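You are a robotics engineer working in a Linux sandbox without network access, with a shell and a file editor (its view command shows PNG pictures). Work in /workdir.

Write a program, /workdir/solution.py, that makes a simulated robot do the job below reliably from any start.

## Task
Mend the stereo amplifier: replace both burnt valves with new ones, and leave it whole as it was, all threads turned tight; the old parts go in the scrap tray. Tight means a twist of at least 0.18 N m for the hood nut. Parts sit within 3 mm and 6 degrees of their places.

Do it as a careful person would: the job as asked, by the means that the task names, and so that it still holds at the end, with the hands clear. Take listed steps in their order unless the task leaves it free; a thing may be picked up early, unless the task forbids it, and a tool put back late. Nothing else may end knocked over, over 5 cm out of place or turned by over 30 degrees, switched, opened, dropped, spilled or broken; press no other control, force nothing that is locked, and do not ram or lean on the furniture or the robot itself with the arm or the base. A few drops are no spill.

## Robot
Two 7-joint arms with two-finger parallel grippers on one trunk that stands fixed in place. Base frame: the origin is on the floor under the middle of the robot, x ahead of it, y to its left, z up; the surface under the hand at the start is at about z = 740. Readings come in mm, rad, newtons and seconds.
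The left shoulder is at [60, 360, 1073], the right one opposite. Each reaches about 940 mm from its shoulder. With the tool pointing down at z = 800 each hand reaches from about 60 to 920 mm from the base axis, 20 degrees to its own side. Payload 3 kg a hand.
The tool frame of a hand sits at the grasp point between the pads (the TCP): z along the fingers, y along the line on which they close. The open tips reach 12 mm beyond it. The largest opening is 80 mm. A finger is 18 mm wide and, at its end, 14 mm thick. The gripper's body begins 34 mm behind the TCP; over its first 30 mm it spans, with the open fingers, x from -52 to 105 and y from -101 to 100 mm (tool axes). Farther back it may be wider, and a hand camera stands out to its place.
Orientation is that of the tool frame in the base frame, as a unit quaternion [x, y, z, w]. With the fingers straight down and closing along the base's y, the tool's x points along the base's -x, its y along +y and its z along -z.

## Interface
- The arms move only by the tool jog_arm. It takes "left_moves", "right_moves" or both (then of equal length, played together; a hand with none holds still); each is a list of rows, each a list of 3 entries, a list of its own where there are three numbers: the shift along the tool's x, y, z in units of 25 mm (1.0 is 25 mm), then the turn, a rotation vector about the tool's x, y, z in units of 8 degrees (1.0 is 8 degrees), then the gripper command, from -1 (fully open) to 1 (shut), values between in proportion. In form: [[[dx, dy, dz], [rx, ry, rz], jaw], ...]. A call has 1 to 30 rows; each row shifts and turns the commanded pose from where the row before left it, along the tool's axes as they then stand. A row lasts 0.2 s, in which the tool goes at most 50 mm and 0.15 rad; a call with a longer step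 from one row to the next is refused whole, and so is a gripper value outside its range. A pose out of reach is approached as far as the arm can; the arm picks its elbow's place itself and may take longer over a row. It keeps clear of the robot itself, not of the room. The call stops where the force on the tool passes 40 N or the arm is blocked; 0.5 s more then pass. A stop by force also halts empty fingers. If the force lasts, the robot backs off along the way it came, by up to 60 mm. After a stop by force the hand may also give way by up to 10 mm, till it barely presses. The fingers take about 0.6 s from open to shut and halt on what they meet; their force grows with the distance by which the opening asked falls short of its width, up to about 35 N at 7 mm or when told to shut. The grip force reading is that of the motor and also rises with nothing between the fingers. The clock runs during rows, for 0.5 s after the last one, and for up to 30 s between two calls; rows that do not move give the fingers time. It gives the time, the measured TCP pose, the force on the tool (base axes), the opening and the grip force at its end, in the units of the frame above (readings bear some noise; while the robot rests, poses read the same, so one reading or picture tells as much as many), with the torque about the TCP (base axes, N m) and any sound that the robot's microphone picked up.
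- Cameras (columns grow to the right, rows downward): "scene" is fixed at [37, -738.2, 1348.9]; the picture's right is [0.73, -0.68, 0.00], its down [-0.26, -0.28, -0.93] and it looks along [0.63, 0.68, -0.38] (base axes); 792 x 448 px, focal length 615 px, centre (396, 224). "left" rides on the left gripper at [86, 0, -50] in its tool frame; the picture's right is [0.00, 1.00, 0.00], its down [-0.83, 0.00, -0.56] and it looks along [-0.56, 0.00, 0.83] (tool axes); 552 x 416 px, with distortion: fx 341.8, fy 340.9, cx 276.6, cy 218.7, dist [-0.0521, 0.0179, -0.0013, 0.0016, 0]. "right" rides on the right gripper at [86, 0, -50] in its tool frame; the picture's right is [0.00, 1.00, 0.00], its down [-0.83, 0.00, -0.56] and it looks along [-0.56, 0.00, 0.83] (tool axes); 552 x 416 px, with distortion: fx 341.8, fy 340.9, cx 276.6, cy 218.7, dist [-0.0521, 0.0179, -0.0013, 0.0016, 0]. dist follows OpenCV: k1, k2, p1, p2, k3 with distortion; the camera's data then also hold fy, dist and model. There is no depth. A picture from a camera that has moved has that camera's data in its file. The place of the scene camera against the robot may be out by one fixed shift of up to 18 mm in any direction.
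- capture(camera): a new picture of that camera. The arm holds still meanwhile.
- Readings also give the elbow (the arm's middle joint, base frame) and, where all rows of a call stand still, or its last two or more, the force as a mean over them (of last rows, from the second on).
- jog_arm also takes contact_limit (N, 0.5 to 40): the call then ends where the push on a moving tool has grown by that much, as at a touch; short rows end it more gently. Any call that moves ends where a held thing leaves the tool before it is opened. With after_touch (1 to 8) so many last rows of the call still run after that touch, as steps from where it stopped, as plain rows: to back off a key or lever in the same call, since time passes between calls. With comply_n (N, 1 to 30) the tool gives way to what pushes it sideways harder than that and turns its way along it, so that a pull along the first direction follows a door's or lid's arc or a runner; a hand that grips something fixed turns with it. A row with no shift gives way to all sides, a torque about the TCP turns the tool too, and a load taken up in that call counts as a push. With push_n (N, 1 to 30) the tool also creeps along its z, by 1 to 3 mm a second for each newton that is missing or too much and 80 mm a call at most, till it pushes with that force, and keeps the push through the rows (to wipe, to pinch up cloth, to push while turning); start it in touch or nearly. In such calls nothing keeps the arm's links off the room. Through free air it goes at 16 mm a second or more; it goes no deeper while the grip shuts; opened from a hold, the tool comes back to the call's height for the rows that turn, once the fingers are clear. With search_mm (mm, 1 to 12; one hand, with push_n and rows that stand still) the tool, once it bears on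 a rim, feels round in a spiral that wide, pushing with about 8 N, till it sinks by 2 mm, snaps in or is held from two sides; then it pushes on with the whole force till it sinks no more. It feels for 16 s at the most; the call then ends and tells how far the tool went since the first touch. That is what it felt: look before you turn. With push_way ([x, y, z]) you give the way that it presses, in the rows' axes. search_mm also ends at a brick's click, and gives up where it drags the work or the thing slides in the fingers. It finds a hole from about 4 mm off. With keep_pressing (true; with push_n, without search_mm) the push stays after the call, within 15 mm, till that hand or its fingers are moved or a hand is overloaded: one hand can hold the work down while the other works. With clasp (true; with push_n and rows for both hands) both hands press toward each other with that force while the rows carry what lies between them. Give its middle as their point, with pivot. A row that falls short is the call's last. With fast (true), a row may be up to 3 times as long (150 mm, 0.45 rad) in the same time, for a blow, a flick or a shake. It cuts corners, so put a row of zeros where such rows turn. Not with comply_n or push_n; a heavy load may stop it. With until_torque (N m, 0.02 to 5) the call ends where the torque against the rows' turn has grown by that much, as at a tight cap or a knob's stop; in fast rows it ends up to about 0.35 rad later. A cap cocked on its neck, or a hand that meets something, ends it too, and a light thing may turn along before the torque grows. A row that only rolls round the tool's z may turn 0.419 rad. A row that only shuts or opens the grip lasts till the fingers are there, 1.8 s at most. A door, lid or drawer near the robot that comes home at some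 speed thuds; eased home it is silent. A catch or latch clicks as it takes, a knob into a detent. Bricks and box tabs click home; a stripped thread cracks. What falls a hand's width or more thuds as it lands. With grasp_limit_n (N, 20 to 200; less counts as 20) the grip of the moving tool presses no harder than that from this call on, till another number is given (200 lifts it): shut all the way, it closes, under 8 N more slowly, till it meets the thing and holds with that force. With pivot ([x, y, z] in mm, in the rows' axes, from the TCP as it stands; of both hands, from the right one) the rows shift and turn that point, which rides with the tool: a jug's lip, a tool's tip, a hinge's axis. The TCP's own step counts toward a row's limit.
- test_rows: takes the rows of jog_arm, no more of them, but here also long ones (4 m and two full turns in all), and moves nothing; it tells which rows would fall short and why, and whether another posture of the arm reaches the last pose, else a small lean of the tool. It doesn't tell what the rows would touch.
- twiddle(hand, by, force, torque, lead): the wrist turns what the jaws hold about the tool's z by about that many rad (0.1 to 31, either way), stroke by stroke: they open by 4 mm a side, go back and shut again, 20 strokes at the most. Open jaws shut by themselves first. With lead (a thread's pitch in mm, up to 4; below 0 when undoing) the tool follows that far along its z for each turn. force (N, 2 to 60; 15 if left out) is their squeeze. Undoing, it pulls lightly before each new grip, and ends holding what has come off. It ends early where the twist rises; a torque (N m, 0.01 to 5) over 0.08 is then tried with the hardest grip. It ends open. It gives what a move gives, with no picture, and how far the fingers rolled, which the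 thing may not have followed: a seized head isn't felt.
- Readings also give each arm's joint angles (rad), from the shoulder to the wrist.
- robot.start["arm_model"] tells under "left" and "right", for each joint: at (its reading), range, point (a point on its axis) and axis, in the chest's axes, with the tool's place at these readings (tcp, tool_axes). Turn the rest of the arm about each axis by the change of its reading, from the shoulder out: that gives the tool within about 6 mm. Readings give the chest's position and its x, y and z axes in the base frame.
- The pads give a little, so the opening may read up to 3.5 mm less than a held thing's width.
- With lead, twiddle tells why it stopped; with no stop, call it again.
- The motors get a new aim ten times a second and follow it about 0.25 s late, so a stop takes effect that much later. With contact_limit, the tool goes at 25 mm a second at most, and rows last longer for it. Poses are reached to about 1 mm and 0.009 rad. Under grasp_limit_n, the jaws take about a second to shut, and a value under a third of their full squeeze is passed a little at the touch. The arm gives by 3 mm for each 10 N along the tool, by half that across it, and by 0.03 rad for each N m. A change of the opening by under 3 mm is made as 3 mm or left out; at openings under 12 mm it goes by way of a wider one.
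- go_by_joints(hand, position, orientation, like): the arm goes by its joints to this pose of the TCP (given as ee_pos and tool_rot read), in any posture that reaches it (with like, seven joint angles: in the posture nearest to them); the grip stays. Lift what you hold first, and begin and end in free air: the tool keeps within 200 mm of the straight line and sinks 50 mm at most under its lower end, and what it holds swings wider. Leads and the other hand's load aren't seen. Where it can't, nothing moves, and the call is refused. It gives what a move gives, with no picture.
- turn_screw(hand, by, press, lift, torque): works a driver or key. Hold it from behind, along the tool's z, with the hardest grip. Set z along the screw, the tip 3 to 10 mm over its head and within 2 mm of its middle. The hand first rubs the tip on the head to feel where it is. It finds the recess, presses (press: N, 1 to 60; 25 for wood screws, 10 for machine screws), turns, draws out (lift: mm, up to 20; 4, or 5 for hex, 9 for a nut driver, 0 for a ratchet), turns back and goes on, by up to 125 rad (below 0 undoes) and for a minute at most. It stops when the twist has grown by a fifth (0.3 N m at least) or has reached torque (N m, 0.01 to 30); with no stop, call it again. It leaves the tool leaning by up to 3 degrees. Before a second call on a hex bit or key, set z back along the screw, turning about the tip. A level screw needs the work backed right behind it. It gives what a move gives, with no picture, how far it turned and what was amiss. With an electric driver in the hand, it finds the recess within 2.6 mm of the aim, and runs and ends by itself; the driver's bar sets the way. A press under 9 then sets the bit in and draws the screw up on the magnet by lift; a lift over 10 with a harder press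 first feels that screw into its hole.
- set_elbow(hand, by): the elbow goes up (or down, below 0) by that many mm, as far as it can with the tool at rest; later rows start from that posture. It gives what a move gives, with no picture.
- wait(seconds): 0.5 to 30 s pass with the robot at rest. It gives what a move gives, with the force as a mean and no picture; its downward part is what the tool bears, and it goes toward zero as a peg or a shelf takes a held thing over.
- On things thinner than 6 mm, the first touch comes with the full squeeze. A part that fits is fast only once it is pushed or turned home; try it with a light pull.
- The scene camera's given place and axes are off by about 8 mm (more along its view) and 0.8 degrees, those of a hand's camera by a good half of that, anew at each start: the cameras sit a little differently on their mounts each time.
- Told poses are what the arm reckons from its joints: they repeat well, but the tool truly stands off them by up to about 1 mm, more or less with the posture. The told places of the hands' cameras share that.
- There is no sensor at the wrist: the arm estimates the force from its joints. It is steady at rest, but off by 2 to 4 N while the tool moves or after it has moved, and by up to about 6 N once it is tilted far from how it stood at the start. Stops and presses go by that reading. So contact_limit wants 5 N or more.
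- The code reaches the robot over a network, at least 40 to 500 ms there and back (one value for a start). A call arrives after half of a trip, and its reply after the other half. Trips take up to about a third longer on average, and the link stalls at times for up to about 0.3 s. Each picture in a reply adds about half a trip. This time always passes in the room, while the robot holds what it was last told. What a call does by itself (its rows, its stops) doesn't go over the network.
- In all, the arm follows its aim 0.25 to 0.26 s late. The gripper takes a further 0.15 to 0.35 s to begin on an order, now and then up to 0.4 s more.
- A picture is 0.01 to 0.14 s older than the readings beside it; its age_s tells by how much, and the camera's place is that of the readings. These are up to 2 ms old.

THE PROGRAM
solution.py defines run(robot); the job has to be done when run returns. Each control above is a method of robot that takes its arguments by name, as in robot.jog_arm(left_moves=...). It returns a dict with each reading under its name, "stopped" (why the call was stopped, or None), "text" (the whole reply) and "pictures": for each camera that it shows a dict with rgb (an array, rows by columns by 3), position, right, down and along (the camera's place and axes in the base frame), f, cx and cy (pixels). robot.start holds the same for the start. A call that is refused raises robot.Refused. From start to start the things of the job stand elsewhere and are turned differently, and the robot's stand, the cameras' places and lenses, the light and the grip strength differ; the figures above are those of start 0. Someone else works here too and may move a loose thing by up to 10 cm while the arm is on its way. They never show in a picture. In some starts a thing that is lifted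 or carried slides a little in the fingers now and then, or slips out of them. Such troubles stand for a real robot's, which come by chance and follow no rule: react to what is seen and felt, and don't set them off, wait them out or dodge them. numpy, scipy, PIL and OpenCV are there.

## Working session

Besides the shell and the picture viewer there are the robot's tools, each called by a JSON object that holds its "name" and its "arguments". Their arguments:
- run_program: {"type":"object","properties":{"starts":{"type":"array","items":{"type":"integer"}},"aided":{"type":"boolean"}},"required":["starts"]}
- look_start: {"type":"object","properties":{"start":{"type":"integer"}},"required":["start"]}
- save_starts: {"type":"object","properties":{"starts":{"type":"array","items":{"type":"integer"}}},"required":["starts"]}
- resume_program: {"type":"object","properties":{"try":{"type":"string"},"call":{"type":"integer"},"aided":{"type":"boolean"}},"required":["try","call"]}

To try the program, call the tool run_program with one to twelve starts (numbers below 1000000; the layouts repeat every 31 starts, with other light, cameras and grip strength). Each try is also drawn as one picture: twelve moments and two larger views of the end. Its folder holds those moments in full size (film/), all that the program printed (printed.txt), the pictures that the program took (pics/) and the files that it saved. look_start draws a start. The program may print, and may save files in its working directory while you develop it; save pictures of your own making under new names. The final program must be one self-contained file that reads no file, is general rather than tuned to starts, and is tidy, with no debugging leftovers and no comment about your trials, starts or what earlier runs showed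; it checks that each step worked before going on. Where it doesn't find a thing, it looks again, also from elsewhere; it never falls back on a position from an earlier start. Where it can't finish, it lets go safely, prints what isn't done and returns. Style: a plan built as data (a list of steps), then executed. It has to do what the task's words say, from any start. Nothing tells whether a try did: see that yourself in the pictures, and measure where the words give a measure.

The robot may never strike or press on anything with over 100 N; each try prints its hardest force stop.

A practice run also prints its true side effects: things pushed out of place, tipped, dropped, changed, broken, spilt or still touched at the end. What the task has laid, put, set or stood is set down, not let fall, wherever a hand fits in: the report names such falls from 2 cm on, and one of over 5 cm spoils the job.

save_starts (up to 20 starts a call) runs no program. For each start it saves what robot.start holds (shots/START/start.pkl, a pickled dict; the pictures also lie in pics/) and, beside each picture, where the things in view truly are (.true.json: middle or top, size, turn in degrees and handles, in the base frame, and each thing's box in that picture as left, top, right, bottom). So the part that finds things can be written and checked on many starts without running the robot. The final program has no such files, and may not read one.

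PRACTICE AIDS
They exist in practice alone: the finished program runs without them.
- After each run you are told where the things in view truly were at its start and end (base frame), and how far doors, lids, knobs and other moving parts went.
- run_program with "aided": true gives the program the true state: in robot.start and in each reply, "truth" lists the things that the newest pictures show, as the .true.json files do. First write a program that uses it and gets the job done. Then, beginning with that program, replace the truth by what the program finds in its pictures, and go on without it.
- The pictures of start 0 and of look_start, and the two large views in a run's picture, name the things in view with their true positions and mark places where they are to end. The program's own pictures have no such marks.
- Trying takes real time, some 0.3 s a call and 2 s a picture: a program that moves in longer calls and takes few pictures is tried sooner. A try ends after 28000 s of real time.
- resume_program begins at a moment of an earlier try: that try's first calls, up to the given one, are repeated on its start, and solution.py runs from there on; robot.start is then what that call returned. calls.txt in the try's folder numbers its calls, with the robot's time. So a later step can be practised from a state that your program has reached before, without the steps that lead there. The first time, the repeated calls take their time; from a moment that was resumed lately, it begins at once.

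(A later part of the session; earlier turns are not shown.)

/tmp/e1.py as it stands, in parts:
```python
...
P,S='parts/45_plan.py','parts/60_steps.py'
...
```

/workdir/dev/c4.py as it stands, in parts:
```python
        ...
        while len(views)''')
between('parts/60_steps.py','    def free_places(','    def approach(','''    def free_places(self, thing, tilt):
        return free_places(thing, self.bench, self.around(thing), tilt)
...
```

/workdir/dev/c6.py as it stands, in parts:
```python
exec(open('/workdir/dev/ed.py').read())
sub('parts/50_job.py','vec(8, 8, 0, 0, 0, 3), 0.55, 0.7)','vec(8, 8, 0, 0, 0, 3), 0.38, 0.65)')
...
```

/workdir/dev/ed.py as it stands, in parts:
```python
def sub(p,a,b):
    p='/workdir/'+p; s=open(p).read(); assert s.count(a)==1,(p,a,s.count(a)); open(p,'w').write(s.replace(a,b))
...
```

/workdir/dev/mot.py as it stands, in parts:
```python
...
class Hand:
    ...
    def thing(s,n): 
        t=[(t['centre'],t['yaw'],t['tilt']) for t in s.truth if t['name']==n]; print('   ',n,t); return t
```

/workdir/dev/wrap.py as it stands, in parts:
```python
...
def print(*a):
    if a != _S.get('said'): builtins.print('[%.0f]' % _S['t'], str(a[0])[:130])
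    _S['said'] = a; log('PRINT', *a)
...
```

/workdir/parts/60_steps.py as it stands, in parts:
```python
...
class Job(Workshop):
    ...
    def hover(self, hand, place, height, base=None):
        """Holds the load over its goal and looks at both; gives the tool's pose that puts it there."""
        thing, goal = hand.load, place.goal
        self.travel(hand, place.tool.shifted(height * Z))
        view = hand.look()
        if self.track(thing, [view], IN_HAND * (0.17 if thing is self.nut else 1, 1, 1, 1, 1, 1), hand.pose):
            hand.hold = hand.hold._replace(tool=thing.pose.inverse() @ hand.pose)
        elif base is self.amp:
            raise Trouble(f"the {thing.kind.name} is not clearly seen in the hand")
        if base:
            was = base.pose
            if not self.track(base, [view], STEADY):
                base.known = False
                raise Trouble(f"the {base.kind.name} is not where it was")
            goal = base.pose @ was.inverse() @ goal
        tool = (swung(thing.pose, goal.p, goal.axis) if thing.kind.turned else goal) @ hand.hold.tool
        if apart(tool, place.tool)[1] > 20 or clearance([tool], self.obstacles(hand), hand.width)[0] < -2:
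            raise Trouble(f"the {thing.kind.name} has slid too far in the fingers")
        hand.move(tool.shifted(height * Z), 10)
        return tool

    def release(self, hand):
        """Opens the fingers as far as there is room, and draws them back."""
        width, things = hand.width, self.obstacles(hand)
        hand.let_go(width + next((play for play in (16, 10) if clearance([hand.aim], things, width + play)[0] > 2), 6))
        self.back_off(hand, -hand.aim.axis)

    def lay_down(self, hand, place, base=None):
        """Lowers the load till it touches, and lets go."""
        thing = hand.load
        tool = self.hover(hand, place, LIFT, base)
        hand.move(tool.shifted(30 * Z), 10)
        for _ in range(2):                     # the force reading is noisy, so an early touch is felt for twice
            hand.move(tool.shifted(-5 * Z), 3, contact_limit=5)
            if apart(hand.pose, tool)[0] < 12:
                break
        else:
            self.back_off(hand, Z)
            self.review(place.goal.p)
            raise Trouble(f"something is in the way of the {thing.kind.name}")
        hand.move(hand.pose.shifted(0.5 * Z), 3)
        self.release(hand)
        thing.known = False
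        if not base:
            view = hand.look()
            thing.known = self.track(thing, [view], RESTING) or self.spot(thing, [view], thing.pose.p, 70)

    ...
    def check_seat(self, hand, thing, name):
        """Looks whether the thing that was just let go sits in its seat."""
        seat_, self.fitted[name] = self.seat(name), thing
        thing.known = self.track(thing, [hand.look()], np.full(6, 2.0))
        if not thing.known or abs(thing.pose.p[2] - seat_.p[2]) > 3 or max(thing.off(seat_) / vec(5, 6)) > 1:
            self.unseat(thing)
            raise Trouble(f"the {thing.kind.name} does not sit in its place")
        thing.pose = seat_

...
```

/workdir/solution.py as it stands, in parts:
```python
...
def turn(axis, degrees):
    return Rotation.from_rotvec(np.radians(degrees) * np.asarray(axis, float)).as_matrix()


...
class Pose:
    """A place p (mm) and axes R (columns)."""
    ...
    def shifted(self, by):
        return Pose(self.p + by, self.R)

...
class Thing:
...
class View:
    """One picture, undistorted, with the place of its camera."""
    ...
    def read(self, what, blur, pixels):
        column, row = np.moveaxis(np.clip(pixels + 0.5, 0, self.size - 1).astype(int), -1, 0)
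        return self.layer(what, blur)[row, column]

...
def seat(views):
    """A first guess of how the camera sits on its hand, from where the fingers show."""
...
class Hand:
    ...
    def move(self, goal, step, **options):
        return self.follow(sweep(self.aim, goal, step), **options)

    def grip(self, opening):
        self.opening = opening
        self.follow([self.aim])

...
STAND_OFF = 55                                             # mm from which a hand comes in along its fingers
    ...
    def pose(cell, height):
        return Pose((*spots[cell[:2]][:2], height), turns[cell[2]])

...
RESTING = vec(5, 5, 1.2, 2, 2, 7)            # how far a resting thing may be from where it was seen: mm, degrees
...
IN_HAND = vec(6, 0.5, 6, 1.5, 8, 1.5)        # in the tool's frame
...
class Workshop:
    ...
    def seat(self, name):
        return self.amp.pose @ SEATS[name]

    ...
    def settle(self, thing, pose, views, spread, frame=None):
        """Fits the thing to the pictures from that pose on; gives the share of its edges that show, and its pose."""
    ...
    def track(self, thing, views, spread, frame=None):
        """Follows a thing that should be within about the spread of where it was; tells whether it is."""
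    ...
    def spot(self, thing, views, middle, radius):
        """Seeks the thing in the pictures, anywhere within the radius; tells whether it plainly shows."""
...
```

View /workdir/v/hoodstick.png

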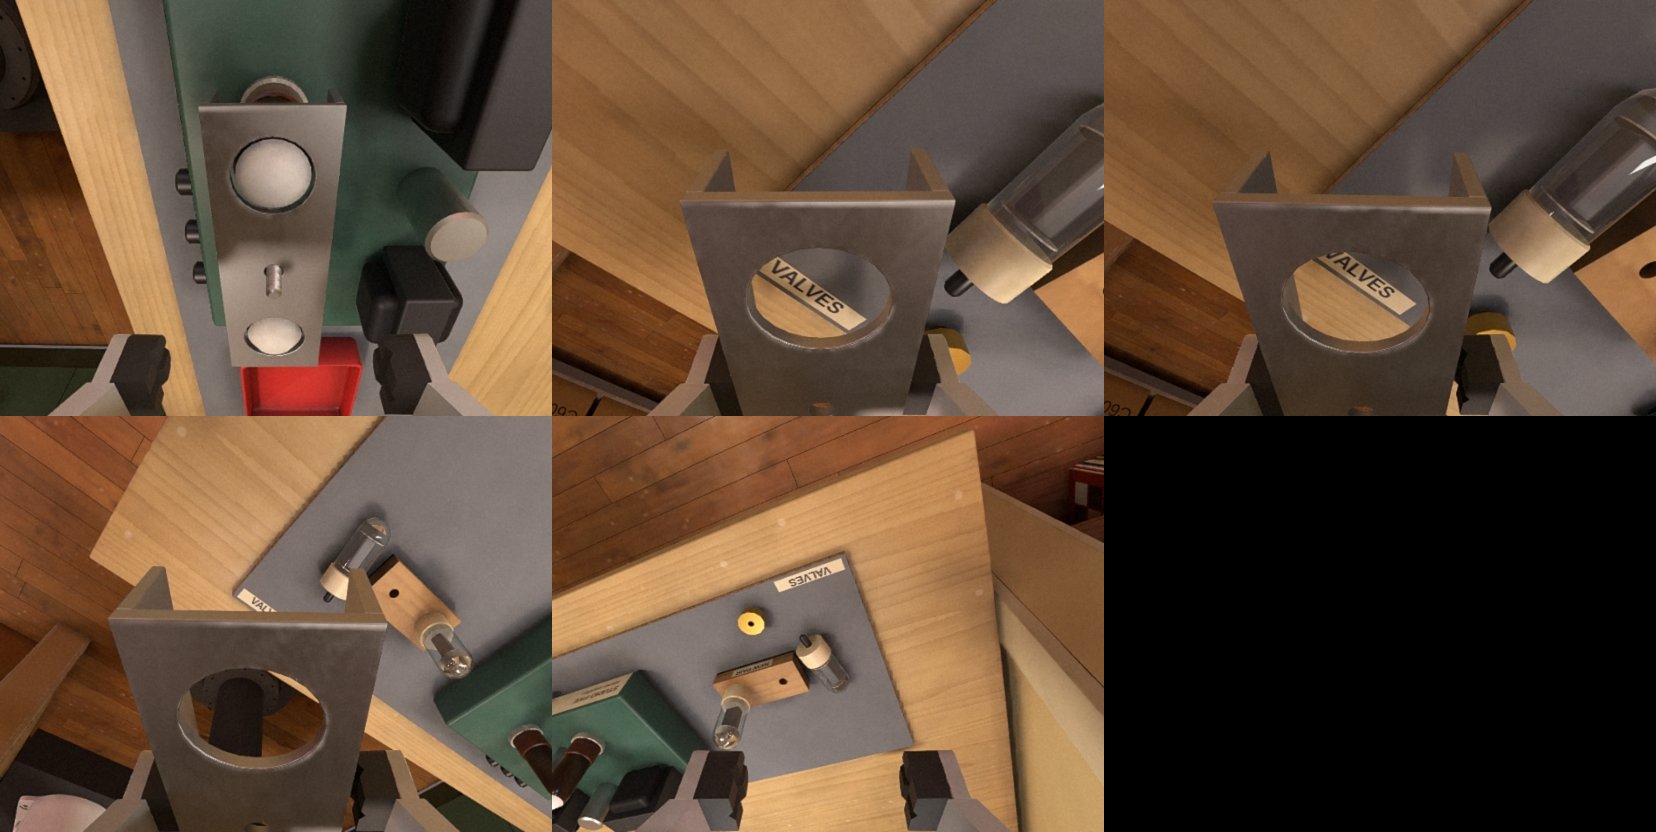

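```bash
cd /workdir; cat runs/047_start930008/pics/173_left.json | head -c 700; echo; ls -la runs/047_start930008/pics | head -30; sed -n 118,160p runs/047_start930008/calls.txt | tr '\n' ';'; head -3 runs/047_start930008/calls.txt; ls -ld --time-style=full-iso runs/047_* runs/046_* | awk '{print $7,$9}'; ls -l --time-style=full-iso solution_047.py runs/047_start9/solution.py; nproc
```

```text
{"position": [701.2, 431.2, 867.2], "right": [0.7084, -0.7058, -0.0065], "down": [-0.5825, -0.5897, 0.5593], "along": [-0.3986, -0.3925, -0.8289], "f": 341.8, "cx": 276.6, "cy": 218.7, "fy": 340.9, "dist": [-0.0521, 0.0179, -0.0013, 0.0016, 0], "model": "radial", "age_s": 0.04}
total 38120
drwxr-xr-x 2 agent agent  12288 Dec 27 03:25 .
drwxr-xr-x 4 agent agent   4096 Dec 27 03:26 ..
-rw-r--r-- 1 agent agent    269 Jan  1  1970 000_left.json
-rw-r--r-- 1 agent agent 321375 Jan  1  1970 000_left.png
-rw-r--r-- 1 agent agent    273 Jan  1  1970 000_right.json
-rw-r--r-- 1 agent agent 261549 Jan  1  1970 000_right.png
-rw-r--r-- 1 agent agent    198 Jan  1  1970 000_scene.json
-rw-r--r-- 1 agent agent 618385 Jan  1  1970 000_scene.png
-rw-r--r-- 1 agent agent    267 Jan  1  1970 013_left.json
-rw-r--r-- 1 agent agent 314168 Jan  1  1970 013_left.png
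-rw-r--r-- 1 agent agent    278 Jan  1  1970 019_left.json
-rw-r--r-- 1 agent agent 339267 Jan  1  1970 019_left.png
-rw-r--r-- 1 agent agent    278 Jan  1  1970 024_left.json
-rw-r--r-- 1 agent agent 326069 Jan  1  1970 024_left.png
-rw-r--r-- 1 agent agent    279 Jan  1  1970 030_left.json
-rw-r--r-- 1 agent agent 317594 Jan  1  1970 030_left.png
-rw-r--r-- 1 agent agent    276 Jan  1  1970 037_left.json
-rw-r--r-- 1 agent agent 327305 Jan  1  1970 037_left.png
-rw-r--r-- 1 agent agent    271 Jan  1  1970 050_right.json
-rw-r--r-- 1 agent agent 260559 Jan  1  1970 050_right.png
-rw-r--r-- 1 agent agent    278 Jan  1  1970 056_right.json
-rw-r--r-- 1 agent agent 280275 Jan  1  1970 056_right.png
-rw-r--r-- 1 agent agent    279 Jan  1  1970 062_right.json
-rw-r--r-- 1 agent agent 277751 Jan  1  1970 062_right.png
-rw-r--r-- 1 agent agent    279 Jan  1  1970 068_right.json
-rw-r--r-- 1 agent agent 263177 Jan  1  1970 068_right.png
-rw-r--r-- 1 agent agent    276 Jan  1  1970 074_right.json
-rw-r--r-- 1 agent agent 284063 Jan  1  1970 074_right.png
-rw-r--r-- 1 agent agent    273 Jan  1  1970 084_left.json
118 364.6 s jog_arm;119 366.5 s jog_arm;120 367.7 s jog_arm;121 367.8 s capture;122 369.6 s test_rows;123 372.1 s jog_arm;124 373.8 s jog_arm;125 375.1 s jog_arm;126 376.3 s jog_arm;127 376.4 s capture;128 377.8 s jog_arm;129 380.6 s jog_arm;130 382.5 s jog_arm;131 384.1 s jog_arm;132 384.4 s test_rows;133 385.3 s test_rows;134 387.9 s jog_arm;135 390.2 s jog_arm;136 391.5 s jog_arm;137 392.7 s jog_arm;138 392.8 s capture;139 394.0 s jog_arm;140 395.1 s jog_arm;141 398.2 s jog_arm;142 399.0 s jog_arm;143 400.2 s jog_arm;144 402.1 s jog_arm;145 403.3 s jog_arm;146 403.4 s capture;147 404.7 s test_rows;148 406.9 s jog_arm;149 408.1 s jog_arm;150 408.2 s capture;151 408.9 s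 test_rows;152 411.3 s jog_arm;153 413.9 s jog_arm;154 415.1 s jog_arm;155 415.2 s capture;156 418.0 s test_rows;157 419.2 s jog_arm;158 420.4 s jog_arm;159 420.5 s capture;160 420.7 s test_rows;1 4.8 s jog_arm
2 5.1 s test_rows
3 7.5 s jog_arm
02:42:44.784639525 runs/046_start987654
03:26:26.012764836 runs/047_start155027
03:26:19.804764539 runs/047_start15503
03:32:38.664782651 runs/047_start310030
03:26:26.892764878 runs/047_start3101
03:26:13.944764259 runs/047_start31015
03:24:11.556758408 runs/047_start620018
03:27:01.364766526 runs/047_start62019
03:25:36.460762467 runs/047_start6211
03:25:16.452761511 runs/047_start9
03:26:24.600764769 runs/047_start930008
03:25:37.572762520 runs/047_start93024
03:24:38.720759707 runs/047_start987654
-rw-r--r-- 1 agent agent 92888 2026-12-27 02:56:48.758201187 +0000 runs/047_start9/solution.py
-rw-r--r-- 1 agent agent 92888 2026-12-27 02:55:05.305075910 +0000 solution_047.py
2
```

```bash
cd /workdir; cat > dev/stick_a.py <<'E'
import numpy as np
def run(robot):
    def say(tag, r):
        print(tag, np.round(r["left_ee_pos"],1), round(r["left_width"],1), np.round(r["left_ft_force"],1), round(r["left_gripper_force"],1), r.get("stopped"), r.get("heard"))
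    def go(tag, d, n, opening, **o):
        r = robot.jog_arm(left_moves=[[[x/25/n for x in d],[0,0,0],1-opening/40]]*n, **o); say(tag, r); return r
    def look(opening):
        go("still",(0,0,0),3,opening); robot.capture(camera="left")
    say("start", robot.start)
    w = robot.start["left_width"]
    look(w)
    go("down",(0,0,60),20,w,contact_limit=5)
    look(w)
    go("shut",(0,0,0),1,0)
    look(0)
    go("open",(0,0,0),1,w)
    go("up",(0,0,-55),6,w)
    look(w)
E
cp dev/stick_a.py solution.py
```

```text
(no output)
```

{"name": "resume_program", "arguments": {"try": "047_start930008", "call": 146}}

```text
start 930008: the program ran to its end; ended at 418 s after 12 calls; force stops 0; side effects: none; picture: runs/048_start930008/film.png
truly, at the start (base frame, mm): valve hood middle [704.0, 2.0, 862.0], turned -90.0 degrees; new valve middle [714.0, 338.0, 764.0], turned 10.0 degrees; new valve middle [719.0, 234.0, 798.0], turned -90.0 degrees; hood nut middle [704.0, 2.0, 881.0], turned -90.0 degrees; burnt valve middle [704.0, 44.0, 834.0], turned -90.0 degrees; burnt valve middle [704.0, -40.0, 834.0], turned -90.0 degrees; scrap top [729.0, -278.0, 752.0], turned -90.0 degrees; valve holder middle [719.0, 262.0, 758.0], turned -90.0 degrees; stereo amplifier middle [732.0, 2.0, 817.0], turned -90.0 degrees; scrap tray middle [729.0, -278.0, 765.0], turned -90.0 degrees; kit board middle [759.0, 2.0, 744.0], turned -90.0 degrees
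truly, at the end (base frame, mm): valve hood middle [641.0, 370.0, 758.0], turned -135.0 degrees; new valve middle [714.0, 341.0, 764.0], turned 87.0 degrees; new valve middle [719.0, 234.0, 798.0], turned -90.0 degrees; hood nut middle [640.0, 291.0, 756.0], turned 18.0 degrees; burnt valve middle [704.0, 44.0, 834.0], turned -90.0 degrees; burnt valve middle [704.0, -40.0, 834.0], turned -90.0 degrees; scrap top [729.0, -278.0, 752.0], turned -90.0 degrees; valve holder middle [719.0, 262.0, 758.0], turned -90.0 degrees; teal mailer front wall middle [626.0, 187.0, 601.0], turned to 0.0 degrees (shut 90.0, open 0.0); stereo amplifier middle [732.0, 2.0, 817.0], turned -90.0 degrees; teal mailer right front ear middle [627.0, 52.0, 601.0], turned to -0.0 degrees (shut 90.0, open 0.0); kit board middle [759.0, 2.0, 744.0], turned -90.0 degrees
truly, parts that move: teal mailer front wall turns from 90 (shut) to 0 (open) degrees: 0 at the start, 0 to 0 on the way, 0 at the end; teal mailer right front ear turns from 90 (shut) to 0 (open) degrees: -0 at the start, -0 to -0 on the way, -0 at the end
start [639.4 370.8 816. ] 49.6 [ 0.3 -1.9 -0.1] 0.0 None None
still [639.4 370.8 816. ] 49.6 [ 0.3 -2.  -0.3] 0.0 None None
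down [639.2 371.4 760.4] 49.6 [ 0.4 -1.5  1.9] 0.2 stopped in row 20 (left hand): the force on the tool changed by as much as was asked; the commanded pose now lies on the row's line, as far along as the tool got None
still [639.2 371.4 760.5] 49.6 [ 0.4 -1.7  2.2] 0.1 None None
shut [639.  371.4 760.7] 43.9 [ 0.4 -1.9  1.8] 40.7 None None
still [639.  371.3 760.7] 43.9 [ 0.4 -1.8  1.7] 41.4 None None
open [639.  371.2 760.7] 49.6 [ 0.4 -1.6  1.6] 0.0 None None
up [639.1 371.4 815.5] 49.6 [ 0.6 -1.3 -0.5] 0.1 None None
still [639.3 371.2 815.4] 49.6 [ 0.4 -1.5 -0.3] 0.2 None None
```

```bash
cd /workdir; cp solution_047.py solution.py; ls runs | tail -2
```

```text
047_start987654
048_start930008
```

```bash
cd /workdir; cp -r parts parts_047; python3 - <<'E'
exec(open('dev/ed.py').read())
sub('parts/60_steps.py','''    def lay_down(self, hand, place, base=None):
''','''    def stays(self, hand, thing, spread):
        """Looks whether a thing is where it was let go; one that has come up on a finger is set down anew."""
        for _ in range(3):
            views, up = [hand.look()], -hand.aim.axis
            if self.track(thing, views, spread):
                return True
            if not self.track(Thing(thing.kind, thing.pose.shifted(STAND_OFF * up)), views, IN_HAND, hand.pose):
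                break
            hand.move(hand.aim.shifted(-(STAND_OFF + 3) * up), 3, contact_limit=5)
            hand.grip(0)
            self.release(hand)
        return False

    def lay_down(self, hand, place, base=None):
''')
sub('parts/60_steps.py','''            view = hand.look()
            thing.known = self.track(thing, [view], RESTING) or self.spot(thing, [view], thing.pose.p, 70)
''','''            thing.known = self.stays(hand, thing, RESTING) or self.spot(thing, [hand.look()], thing.pose.p, 70)
''')
sub('parts/60_steps.py','''        thing.known = self.track(thing, [hand.look()], np.full(6, 2.0))
''','''        thing.known = self.stays(hand, thing, np.full(6, 2.0))
''')
E
sh dev/mk.sh final; diff solution_047.py solution.py; sed -n 256,268p solution.py; sed -n 1015,1030p solution.py; ls runs/048_start930008/pics
cat > dev/t_stay.py <<'E'
import json, sys, glob, numpy as np
from PIL import Image
sys.path.insert(0,'/workdir')
import solution as S
def load(f):
    d=json.load(open(f[:-4]+'.json')); d['rgb']=np.array(Image.open(f).convert('RGB')); return d
job=S.Job.__new__(S.Job); job.things=[]; job.fitted={}; job.hands=[]; job.amp=S.Thing(S.AMP); job.nut=S.Thing(S.NUT)
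fs=['runs/047_start930008/pics/173_left.png']+sorted(glob.glob('runs/048_start930008/pics/*left.png'))[-1:]
for f in fs:
    d=load(f); v=S.View(d,S.Pose(),49.6); v=S.View(d,S.seat([v]),49.6)
    down=S.Pose((639.2,371.3,769),S.turn(S.Z,-45))
    for yaw in (-45,45):
        down=S.Pose((639.2,371.3,769),S.turn(S.Z,yaw))
        a=S.Thing(S.HOOD,down); b=S.Thing(S.HOOD,down.shifted(55*S.Z))
        print(f[-14:],yaw,'on mat',job.track(a,[v],S.RESTING),'at fingers',job.track(b,[v],S.IN_HAND,v.tool),np.round(b.pose.p,1),
              round(job.settle(b,b.pose,[v],S.IN_HAND*0.3,v.tool)[0],2))
E
python3 dev/t_stay.py
```

```text
1733 solution.py
1470a1471,1483
>     def stays(self, hand, thing, spread):
>         """Looks whether a thing is where it was let go; one that has come up on a finger is set down anew."""
>         for _ in range(3):
>             views, up = [hand.look()], -hand.aim.axis
>             if self.track(thing, views, spread):
>                 return True
>             if not self.track(Thing(thing.kind, thing.pose.shifted(STAND_OFF * up)), views, IN_HAND, hand.pose):
>                 break
>             hand.move(hand.aim.shifted(-(STAND_OFF + 3) * up), 3, contact_limit=5)
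>             hand.grip(0)
>             self.release(hand)
>         return False
> 
1488,1489c1501
<             view = hand.look()
<             thing.known = self.track(thing, [view], RESTING) or self.spot(thing, [view], thing.pose.p, 70)
---
>             thing.known = self.stays(hand, thing, RESTING) or self.spot(thing, [hand.look()], thing.pose.p, 70)
1622c1634
<         thing.known = self.track(thing, [hand.look()], np.full(6, 2.0))
---
>         thing.known = self.stays(hand, thing, np.full(6, 2.0))
        return np.isin(np.arange(len(starts)), ray[inside.reshape(5, -1).any(0)])


class Thing:
    def __init__(self, kind, pose=None):
        self.kind, self.pose, self.known = kind, pose, pose is not None
        self.glimpse = 0, None                   # the merit and the pose of the best sight so far, however doubtful

    def off(self, goal):
        """How far it is from the goal, in mm and in degrees."""
        return apart(self.pose, swung(self.pose, goal.p, goal.axis) if self.kind.turned else goal)


STEADY = vec(2, 2, 0.7, 0, 0, 0.7)
IN_HAND = vec(6, 0.5, 6, 1.5, 8, 1.5)        # in the tool's frame
ANY_WAY = np.array([turn(Z, a) @ turn(Y, tilt) for tilt, step in ((0, 360), (30, 45), (60, 20), (91, 12), (112, 20))
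                    for a in range(0, 360, step)])
UPRIGHT = np.array([turn(Z, a) for a in range(-90, 90, 6)])
# How a kind is sought: its attitudes, how high its first colour patch rests, the shake (mm, degrees) for hone,
# the share of its edges that must show where it is expected, and the merit from which a search is beyond doubt.
Habit = namedtuple("Habit", "attitudes height jitter edges plain")
HABITS = {NEW: Habit(ANY_WAY, 14, vec(3, 3, 3, 7, 7, 7), 0.55, 0.82),
          BURNT: Habit(ANY_WAY, 14, vec(3, 3, 3, 7, 7, 7), 0.5, 0.85),
          NUT: Habit(np.array([ANY_WAY[0], turn(X, 180), *ANY_WAY[27:57:2]]), 10, vec(3, 3, 2, 6, 6, 6), 0.5, 0.78),
          HOOD: Habit(UPRIGHT, 21, vec(4, 4, 1, 1, 1, 3), 0.55, 0.85),
          TRAY: Habit(UPRIGHT, 25, vec(5, 5, 0, 0, 0, 3), 0.5, 0.8),
          HOLDER: Habit(UPRIGHT, 20, vec(4, 4, 0, 0, 0, 3), 0.5, 0.8),
          AMP: Habit(UPRIGHT, 48, vec(8, 8, 0, 0, 0, 3), 0.38, 0.65)}

174_left.json
174_left.png
176_left.json
176_left.png
179_left.json
179_left.png
182_left.json
182_left.png
186_left.json
186_left.png
s/173_left.png -45 on mat False at fingers True [638.  372.5 825.5] 0.82
s/173_left.png 45 on mat False at fingers False [639.2 371.3 824. ] 0.17
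s/186_left.png -45 on mat True at fingers False [639.2 371.3 824. ] 0.27
s/186_left.png 45 on mat False at fingers False [639.2 371.3 824. ] 0.2
```

{"name": "run_program", "arguments": {"starts": [930008,124002,186005,217007,248010,279013,341016,372020,403022,434025,465028]}}

```text
start 930008: the program ran to its end; ended at 900 s after 362 calls; force stops 0; side effects: none; picture: runs/049_start930008/film.png
truly, at the start (base frame, mm): valve hood middle [704.0, 2.0, 862.0], turned -90.0 degrees; new valve middle [714.0, 338.0, 764.0], turned 10.0 degrees; new valve middle [719.0, 234.0, 798.0], turned -90.0 degrees; hood nut middle [704.0, 2.0, 881.0], turned -90.0 degrees; burnt valve middle [704.0, 44.0, 834.0], turned -90.0 degrees; burnt valve middle [704.0, -40.0, 834.0], turned -90.0 degrees; scrap top [729.0, -278.0, 752.0], turned -90.0 degrees; valve holder middle [719.0, 262.0, 758.0], turned -90.0 degrees; stereo amplifier middle [732.0, 2.0, 817.0], turned -90.0 degrees; scrap tray middle [729.0, -278.0, 765.0], turned -90.0 degrees; kit board middle [759.0, 2.0, 744.0], turned -90.0 degrees
truly, at the end (base frame, mm): valve hood middle [704.0, 3.0, 862.0], turned -90.0 degrees; new valve middle [704.0, 44.0, 834.0], turned 79.0 degrees; new valve middle [704.0, -40.0, 834.0], turned 68.0 degrees; hood nut middle [704.0, 2.0, 881.0], turned -107.0 degrees; burnt valve middle [735.0, -236.0, 768.0], turned -87.0 degrees; burnt valve middle [725.0, -314.0, 768.0], turned 86.0 degrees; scrap top [729.0, -278.0, 752.0], turned -90.0 degrees
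The amplifier is mended.

start 124002: the program ran to its end; ended at 918 s after 402 calls; force stops 0; side effects: none; picture: runs/049_start124002/film.png
truly, at the start (base frame, mm): valve hood middle [554.0, 2.0, 862.0], turned -90.0 degrees; new valve middle [631.0, 259.0, 764.0], turned 92.0 degrees; new valve middle [574.0, 189.0, 764.0], turned 0.0 degrees; hood nut middle [554.0, 2.0, 881.0], turned -90.0 degrees; burnt valve middle [554.0, 44.0, 834.0], turned -90.0 degrees; burnt valve middle [554.0, -40.0, 834.0], turned -90.0 degrees; scrap top [579.0, -278.0, 752.0], turned -90.0 degrees; scrap tray middle [579.0, -278.0, 765.0], turned -90.0 degrees; stereo amplifier middle [582.0, 2.0, 817.0], turned -90.0 degrees; valve holder middle [569.0, 262.0, 758.0], turned -90.0 degrees; kit board middle [609.0, 2.0, 744.0], turned -90.0 degrees
truly, at the end (base frame, mm): valve hood middle [554.0, 1.0, 862.0], turned -90.0 degrees; new valve middle [554.0, -40.0, 834.0], turned -71.0 degrees; new valve middle [554.0, 44.0, 834.0], turned 169.0 degrees; hood nut middle [554.0, 2.0, 881.0], turned 105.0 degrees; burnt valve middle [580.0, -242.0, 768.0], turned -85.0 degrees; burnt valve middle [578.0, -295.0, 768.0], turned 85.0 degrees; scrap top [579.0, -278.0, 752.0], turned -90.0 degrees
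While trying to unscrew the hood nut and set it aside: the nut slipped out of the fingers.
While trying to plug a new valve into the left socket: the new valve slipped out of the fingers.
The amplifier is mended.

start 186005: the program ran to its end; ended at 914 s after 396 calls; force stops 0; side effects: none; picture: runs/049_start186005/film.png
truly, at the start (base frame, mm): valve hood middle [604.0, 52.0, 862.0], turned -90.0 degrees; new valve middle [591.0, 392.0, 763.0], turned 51.0 degrees; new valve middle [672.0, 264.0, 763.0], turned -35.0 degrees; hood nut middle [604.0, 52.0, 881.0], turned -90.0 degrees; burnt valve middle [604.0, 94.0, 834.0], turned -90.0 degrees; burnt valve middle [604.0, 10.0, 834.0], turned -90.0 degrees; scrap top [629.0, -228.0, 752.0], turned -90.0 degrees; valve holder middle [619.0, 312.0, 758.0], turned -90.0 degrees; scrap tray middle [629.0, -228.0, 765.0], turned -90.0 degrees; stereo amplifier middle [632.0, 52.0, 817.0], turned -90.0 degrees
truly, at the end (base frame, mm): valve hood middle [604.0, 52.0, 862.0], turned -90.0 degrees; new valve middle [604.0, 94.0, 834.0], turned 120.0 degrees; new valve middle [604.0, 10.0, 834.0], turned -49.0 degrees; hood nut middle [604.0, 52.0, 881.0], turned -143.0 degrees; burnt valve middle [630.0, -192.0, 768.0], turned -85.0 degrees; burnt valve middle [631.0, -252.0, 768.0], turned 85.0 degrees; scrap top [629.0, -228.0, 752.0], turned -90.0 degrees
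truly, parts that move: teal mailer right front ear turns from 90 (shut) to 0 (open) degrees: -0 at the start, -0 to -0 on the way, -0 at the end; teal mailer front wall turns from 90 (shut) to 0 (open) degrees: 0 at the start, 0 to 0 on the way, 0 at the end; teal mailer left front ear turns from 90 (shut) to 0 (open) degrees: -0 at the start, -0 to -0 on the way, -0 at the end
While trying to plug a new valve into the left socket: the new valve slipped out of the fingers.
The amplifier is mended.

start 217007: the program ran to its end; ended at 989 s after 399 calls; force stops 0; side effects: none; picture: runs/049_start217007/film.png
truly, at the start (base frame, mm): valve hood middle [654.0, -48.0, 862.0], turned -90.0 degrees; new valve middle [605.0, 274.0, 764.0], turned 85.0 degrees; new valve middle [612.0, 165.0, 764.0], turned -124.0 degrees; hood nut middle [654.0, -48.0, 881.0], turned -90.0 degrees; burnt valve middle [654.0, -6.0, 834.0], turned -90.0 degrees; burnt valve middle [654.0, -90.0, 834.0], turned -90.0 degrees; scrap top [679.0, -328.0, 752.0], turned -90.0 degrees; valve holder middle [669.0, 212.0, 758.0], turned -90.0 degrees; scrap tray middle [679.0, -328.0, 765.0], turned -90.0 degrees; stereo amplifier middle [682.0, -48.0, 817.0], turned -90.0 degrees
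truly, at the end (base frame, mm): valve hood middle [653.0, -48.0, 862.0], turned -90.0 degrees; new valve middle [654.0, -90.0, 834.0], turned -78.0 degrees; new valve middle [654.0, -6.0, 834.0], turned 57.0 degrees; hood nut middle [654.0, -48.0, 881.0], turned -105.0 degrees; burnt valve middle [677.0, -289.0, 768.0], turned -90.0 degrees; burnt valve middle [685.0, -355.0, 768.0], turned 80.0 degrees; scrap top [679.0, -328.0, 752.0], turned -90.0 degrees
truly, parts that move: teal mailer front wall turns from 90 (shut) to 0 (open) degrees: 0 at the start, 0 to 0 on the way, 0 at the end
The amplifier is mended.

start 248010: the program ran to its end; ended at 855 s after 346 calls; force stops 0; side effects: none; picture: runs/049_start248010/film.png
truly, at the start (base frame, mm): valve hood middle [704.0, -48.0, 862.0], turned -90.0 degrees; new valve middle [673.0, 287.0, 764.0], turned -119.0 degrees; new valve middle [651.0, 136.0, 764.0], turned -170.0 degrees; hood nut middle [704.0, -48.0, 881.0], turned -90.0 degrees; burnt valve middle [704.0, -6.0, 834.0], turned -90.0 degrees; burnt valve middle [704.0, -90.0, 834.0], turned -90.0 degrees; scrap top [729.0, -328.0, 752.0], turned -90.0 degrees; scrap tray middle [729.0, -328.0, 765.0], turned -90.0 degrees; valve holder middle [719.0, 212.0, 758.0], turned -90.0 degrees; stereo amplifier middle [732.0, -48.0, 817.0], turned -90.0 degrees
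truly, at the end (base frame, mm): valve hood middle [705.0, -48.0, 862.0], turned -90.0 degrees; new valve middle [704.0, -6.0, 834.0], turned 94.0 degrees; new valve middle [704.0, -90.0, 834.0], turned -81.0 degrees; hood nut middle [704.0, -48.0, 881.0], turned -154.0 degrees; burnt valve middle [735.0, -284.0, 768.0], turned -88.0 degrees; burnt valve middle [732.0, -364.0, 768.0], turned 85.0 degrees; scrap top [729.0, -328.0, 752.0], turned -90.0 degrees
truly, parts that move: teal mailer right front ear turns from 90 (shut) to 0 (open) degrees: -0 at the start, -0 to -0 on the way, -0 at the end; teal mailer front wall turns from 90 (shut) to 0 (open) degrees: 0 at the start, 0 to 0 on the way, 0 at the end
The amplifier is mended.

start 279013: the program ran to its end; ended at 975 s after 430 calls; force stops 0; side effects: none; picture: runs/049_start279013/film.png
truly, at the start (base frame, mm): valve hood middle [504.0, -48.0, 862.0], turned -90.0 degrees; new valve middle [555.0, 308.0, 764.0], turned -147.0 degrees; new valve middle [450.0, 152.0, 764.0], turned -42.0 degrees; hood nut middle [504.0, -48.0, 881.0], turned -90.0 degrees; burnt valve middle [504.0, -6.0, 834.0], turned -90.0 degrees; burnt valve middle [504.0, -90.0, 834.0], turned -90.0 degrees; scrap top [529.0, -328.0, 752.0], turned -90.0 degrees; valve holder middle [519.0, 212.0, 758.0], turned -90.0 degrees; scrap tray middle [529.0, -328.0, 765.0], turned -90.0 degrees; stereo amplifier middle [532.0, -48.0, 817.0], turned -90.0 degrees
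truly, at the end (base frame, mm): valve hood middle [504.0, -49.0, 862.0], turned -90.0 degrees; new valve middle [504.0, -6.0, 834.0], turned 34.0 degrees; new valve middle [504.0, -90.0, 834.0], turned -25.0 degrees; hood nut middle [504.0, -48.0, 881.0], turned -13.0 degrees; burnt valve middle [529.0, -290.0, 768.0], turned -86.0 degrees; burnt valve middle [530.0, -350.0, 768.0], turned 89.0 degrees; scrap top [529.0, -328.0, 752.0], turned -90.0 degrees
While trying to screw the hood nut on tight: the fingers did not close on the nut.
The amplifier is mended.

start 341016: the program ran to its end; ended at 914 s after 390 calls; force stops 0; side effects: none; picture: runs/049_start341016/film.png
truly, at the start (base frame, mm): valve hood middle [454.0, 2.0, 862.0], turned -90.0 degrees; new valve middle [469.0, 375.0, 764.0], turned -46.0 degrees; new valve middle [484.0, 167.0, 764.0], turned -18.0 degrees; hood nut middle [454.0, 2.0, 881.0], turned -90.0 degrees; burnt valve middle [454.0, 44.0, 834.0], turned -90.0 degrees; burnt valve middle [454.0, -40.0, 834.0], turned -90.0 degrees; scrap top [479.0, -278.0, 752.0], turned -90.0 degrees; valve holder middle [469.0, 262.0, 758.0], turned -90.0 degrees; scrap tray middle [479.0, -278.0, 765.0], turned -90.0 degrees; stereo amplifier middle [482.0, 2.0, 817.0], turned -90.0 degrees
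truly, at the end (base frame, mm): valve hood middle [454.0, 2.0, 862.0], turned -90.0 degrees; new valve middle [454.0, -40.0, 834.0], turned -49.0 degrees; new valve middle [454.0, 44.0, 834.0], turned 100.0 degrees; hood nut middle [454.0, 2.0, 881.0], turned 55.0 degrees; burnt valve middle [479.0, -255.0, 768.0], turned 86.0 degrees; burnt valve middle [477.0, -302.0, 768.0], turned 87.0 degrees; scrap top [479.0, -278.0, 752.0], turned -90.0 degrees
The amplifier is mended.

start 372020: the program ran to its end; ended at 1087 s after 476 calls; force stops 0; side effects: none; picture: runs/049_start372020/film.png
truly, at the start (base frame, mm): valve hood middle [754.0, 2.0, 862.0], turned -90.0 degrees; new valve middle [788.0, 332.0, 764.0], turned 177.0 degrees; new valve middle [808.0, 205.0, 764.0], turned 59.0 degrees; hood nut middle [754.0, 2.0, 881.0], turned -90.0 degrees; burnt valve middle [754.0, 44.0, 834.0], turned -90.0 degrees; burnt valve middle [754.0, -40.0, 834.0], turned -90.0 degrees; scrap top [779.0, -278.0, 752.0], turned -90.0 degrees; scrap tray middle [779.0, -278.0, 765.0], turned -90.0 degrees; valve holder middle [769.0, 262.0, 758.0], turned -90.0 degrees; stereo amplifier middle [782.0, 2.0, 817.0], turned -90.0 degrees; cassette single middle [694.0, -213.0, 642.0], turned -92.0 degrees
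truly, at the end (base frame, mm): valve hood middle [753.0, 2.0, 862.0], turned -90.0 degrees; new valve middle [754.0, -40.0, 834.0], turned -81.0 degrees; new valve middle [754.0, 44.0, 834.0], turned 158.0 degrees; hood nut middle [754.0, 2.0, 881.0], turned -176.0 degrees; burnt valve middle [744.0, -284.0, 768.0], turned -1.0 degrees; burnt valve middle [783.0, -266.0, 768.0], turned 164.0 degrees; scrap top [779.0, -278.0, 752.0], turned -90.0 degrees
truly, parts that move: teal mailer right front ear turns from 90 (shut) to 0 (open) degrees: -0 at the start, -0 to -0 on the way, -0 at the end; teal mailer front wall turns from 90 (shut) to 0 (open) degrees: 0 at the start, 0 to 0 on the way, 0 at the end
While trying to plug a new valve into the left socket: the new valve slipped out of the fingers.
While trying to put the hood back on: the hood slipped out of the fingers.
The amplifier is mended.

start 403022: the program ran to its end; ended at 940 s after 397 calls; force stops 0; side effects: none; picture: runs/049_start403022/film.png
truly, at the start (base frame, mm): valve hood middle [654.0, 2.0, 862.0], turned -90.0 degrees; new valve middle [723.0, 344.0, 764.0], turned -145.0 degrees; new valve middle [723.0, 179.0, 764.0], turned -95.0 degrees; hood nut middle [654.0, 2.0, 881.0], turned -90.0 degrees; burnt valve middle [654.0, 44.0, 834.0], turned -90.0 degrees; burnt valve middle [654.0, -40.0, 834.0], turned -90.0 degrees; scrap top [679.0, -278.0, 752.0], turned -90.0 degrees; scrap tray middle [679.0, -278.0, 765.0], turned -90.0 degrees; stereo amplifier middle [682.0, 2.0, 817.0], turned -90.0 degrees; valve holder middle [669.0, 262.0, 758.0], turned -90.0 degrees
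truly, at the end (base frame, mm): valve hood middle [653.0, 2.0, 862.0], turned -90.0 degrees; new valve middle [654.0, -40.0, 834.0], turned -71.0 degrees; new valve middle [654.0, 44.0, 834.0], turned 54.0 degrees; hood nut middle [654.0, 2.0, 881.0], turned -117.0 degrees; burnt valve middle [676.0, -240.0, 768.0], turned -90.0 degrees; burnt valve middle [680.0, -303.0, 768.0], turned 83.0 degrees; scrap top [679.0, -278.0, 752.0], turned -90.0 degrees
The amplifier is mended.

start 434025: the program ran to its end; ended at 984 s after 426 calls; force stops 0; side effects: none; picture: runs/049_start434025/film.png
truly, at the start (base frame, mm): valve hood middle [704.0, 2.0, 862.0], turned -90.0 degrees; new valve middle [689.0, 331.0, 764.0], turned 176.0 degrees; new valve middle [748.0, 181.0, 764.0], turned -180.0 degrees; hood nut middle [704.0, 2.0, 881.0], turned -90.0 degrees; burnt valve middle [704.0, 44.0, 834.0], turned -90.0 degrees; burnt valve middle [704.0, -40.0, 834.0], turned -90.0 degrees; scrap top [729.0, -278.0, 752.0], turned -90.0 degrees; valve holder middle [719.0, 262.0, 758.0], turned -90.0 degrees
truly, at the end (base frame, mm): valve hood middle [704.0, 2.0, 862.0], turned -90.0 degrees; new valve middle [704.0, -40.0, 834.0], turned -70.0 degrees; new valve middle [704.0, 44.0, 834.0], turned 32.0 degrees; hood nut middle [704.0, 2.0, 881.0], turned -103.0 degrees; burnt valve middle [730.0, -233.0, 768.0], turned -88.0 degrees; burnt valve middle [728.0, -315.0, 768.0], turned 83.0 degrees; scrap top [729.0, -278.0, 752.0], turned -90.0 degrees
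truly, parts that move: teal mailer right front ear turns from 90 (shut) to 0 (open) degrees: -0 at the start, -0 to -0 on the way, -0 at the end; teal mailer front wall turns from 90 (shut) to 0 (open) degrees: 0 at the start, 0 to 0 on the way, 0 at the end
The amplifier is mended.

start 465028: the program ran to its end; ended at 1077 s after 384 calls; force stops 0; side effects: none; picture: runs/049_start465028/film.png
truly, at the start (base frame, mm): valve hood middle [604.0, -48.0, 862.0], turned -90.0 degrees; new valve middle [569.0, 312.0, 764.0], turned -76.0 degrees; new valve middle [677.0, 185.0, 764.0], turned -120.0 degrees; hood nut middle [604.0, -48.0, 881.0], turned -90.0 degrees; burnt valve middle [604.0, -6.0, 834.0], turned -90.0 degrees; burnt valve middle [604.0, -90.0, 834.0], turned -90.0 degrees; scrap top [629.0, -328.0, 752.0], turned -90.0 degrees; valve holder middle [619.0, 212.0, 758.0], turned -90.0 degrees; scrap tray middle [629.0, -328.0, 765.0], turned -90.0 degrees; stereo amplifier middle [632.0, -48.0, 817.0], turned -90.0 degrees; kit board middle [659.0, -48.0, 744.0], turned -90.0 degrees
truly, at the end (base frame, mm): valve hood middle [604.0, -49.0, 862.0], turned -90.0 degrees; new valve middle [604.0, -90.0, 834.0], turned -106.0 degrees; new valve middle [604.0, -6.0, 834.0], turned 56.0 degrees; hood nut middle [604.0, -48.0, 881.0], turned -132.0 degrees; burnt valve middle [628.0, -287.0, 768.0], turned 88.0 degrees; burnt valve middle [630.0, -354.0, 768.0], turned 80.0 degrees; scrap top [629.0, -328.0, 752.0], turned -90.0 degrees
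The amplifier is mended.
```

```bash
cd /workdir; cp solution.py solution_049.py; for d in runs/049_*; do echo "== $d"; cat $d/printed.txt; done
```

```text
== runs/049_start124002
While trying to unscrew the hood nut and set it aside: the nut slipped out of the fingers.
While trying to plug a new valve into the left socket: the new valve slipped out of the fingers.
The amplifier is mended.
== runs/049_start186005
While trying to plug a new valve into the left socket: the new valve slipped out of the fingers.
The amplifier is mended.
== runs/049_start217007
The amplifier is mended.
== runs/049_start248010
The amplifier is mended.
== runs/049_start279013
While trying to screw the hood nut on tight: the fingers did not close on the nut.
The amplifier is mended.
== runs/049_start341016
The amplifier is mended.
== runs/049_start372020
While trying to plug a new valve into the left socket: the new valve slipped out of the fingers.
While trying to put the hood back on: the hood slipped out of the fingers.
The amplifier is mended.
== runs/049_start403022
The amplifier is mended.
== runs/049_start434025
The amplifier is mended.
== runs/049_start465028
The amplifier is mended.
== runs/049_start930008
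The amplifier is mended.
```

```bash
cd /workdir; sed -n 134,156p runs/049_start930008/calls.txt | tr '\n' ';'; echo; ls runs/049_start930008/pics | grep png | grep -E "^1[5-9]"; ls runs/049_start930008/film; cmp solution.py runs/049_start930008/solution.py && echo same_as_tried; grep -nE "open\(|pickle|truth|json|imwrite|\.save\(" solution.py; awk 'length>120' solution.py | wc -l
python3 - <<'E'
import glob
from PIL import Image, ImageDraw
ds=sorted(glob.glob('runs/049_*'))
W,H=460,347
s=Image.new('RGB',(W*4,H*3))
for i,d in enumerate(ds):
    f=sorted(glob.glob(d+'/pics/*.png'))[-1]
    im=Image.open(f).convert('RGB').resize((W,H)); ImageDraw.Draw(im).text((4,4),d[14:],fill='white')
    s.paste(im,((i%4)*W,(i//4)*H))
s.save('v/ends049.png')
fs=[f for f in sorted(glob.glob('runs/049_start930008/pics/*.png')) if 155<=int(f.split('/')[-1].split('_')[0])<=195][:4]
s=Image.new('RGB',(W*4,H))
for i,f in enumerate(fs):
    im=Image.open(f).convert('RGB').resize((W,H)); ImageDraw.Draw(im).text((4,4),f[-13:],fill='white'); s.paste(im,(i*W,0))
s.save('v/hood049.png')
E
```

```text
134 373.1 s jog_arm;135 373.9 s jog_arm;136 375.1 s jog_arm;137 376.9 s jog_arm;138 378.1 s jog_arm;139 378.2 s capture;140 394.5 s test_rows;141 396.9 s jog_arm;142 399.4 s jog_arm;143 400.6 s set_elbow;144 401.4 s jog_arm;145 401.6 s test_rows;146 404.0 s jog_arm;147 406.4 s jog_arm;148 408.0 s jog_arm;149 409.2 s jog_arm;150 410.4 s jog_arm;151 410.6 s capture;152 411.9 s jog_arm;153 414.7 s jog_arm;154 416.4 s jog_arm;155 418.0 s jog_arm;156 418.2 s test_rows;
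156_left.png
164_left.png
177_right.png
188_right.png
198_right.png
00_0s.png
01_22s.png
02_41s.png
03_66s.png
04_87s.png
05_172s.png
06_309s.png
07_363s.png
08_464s.png
09_576s.png
10_676s.png
11_900s.png
same_as_tried
0
```

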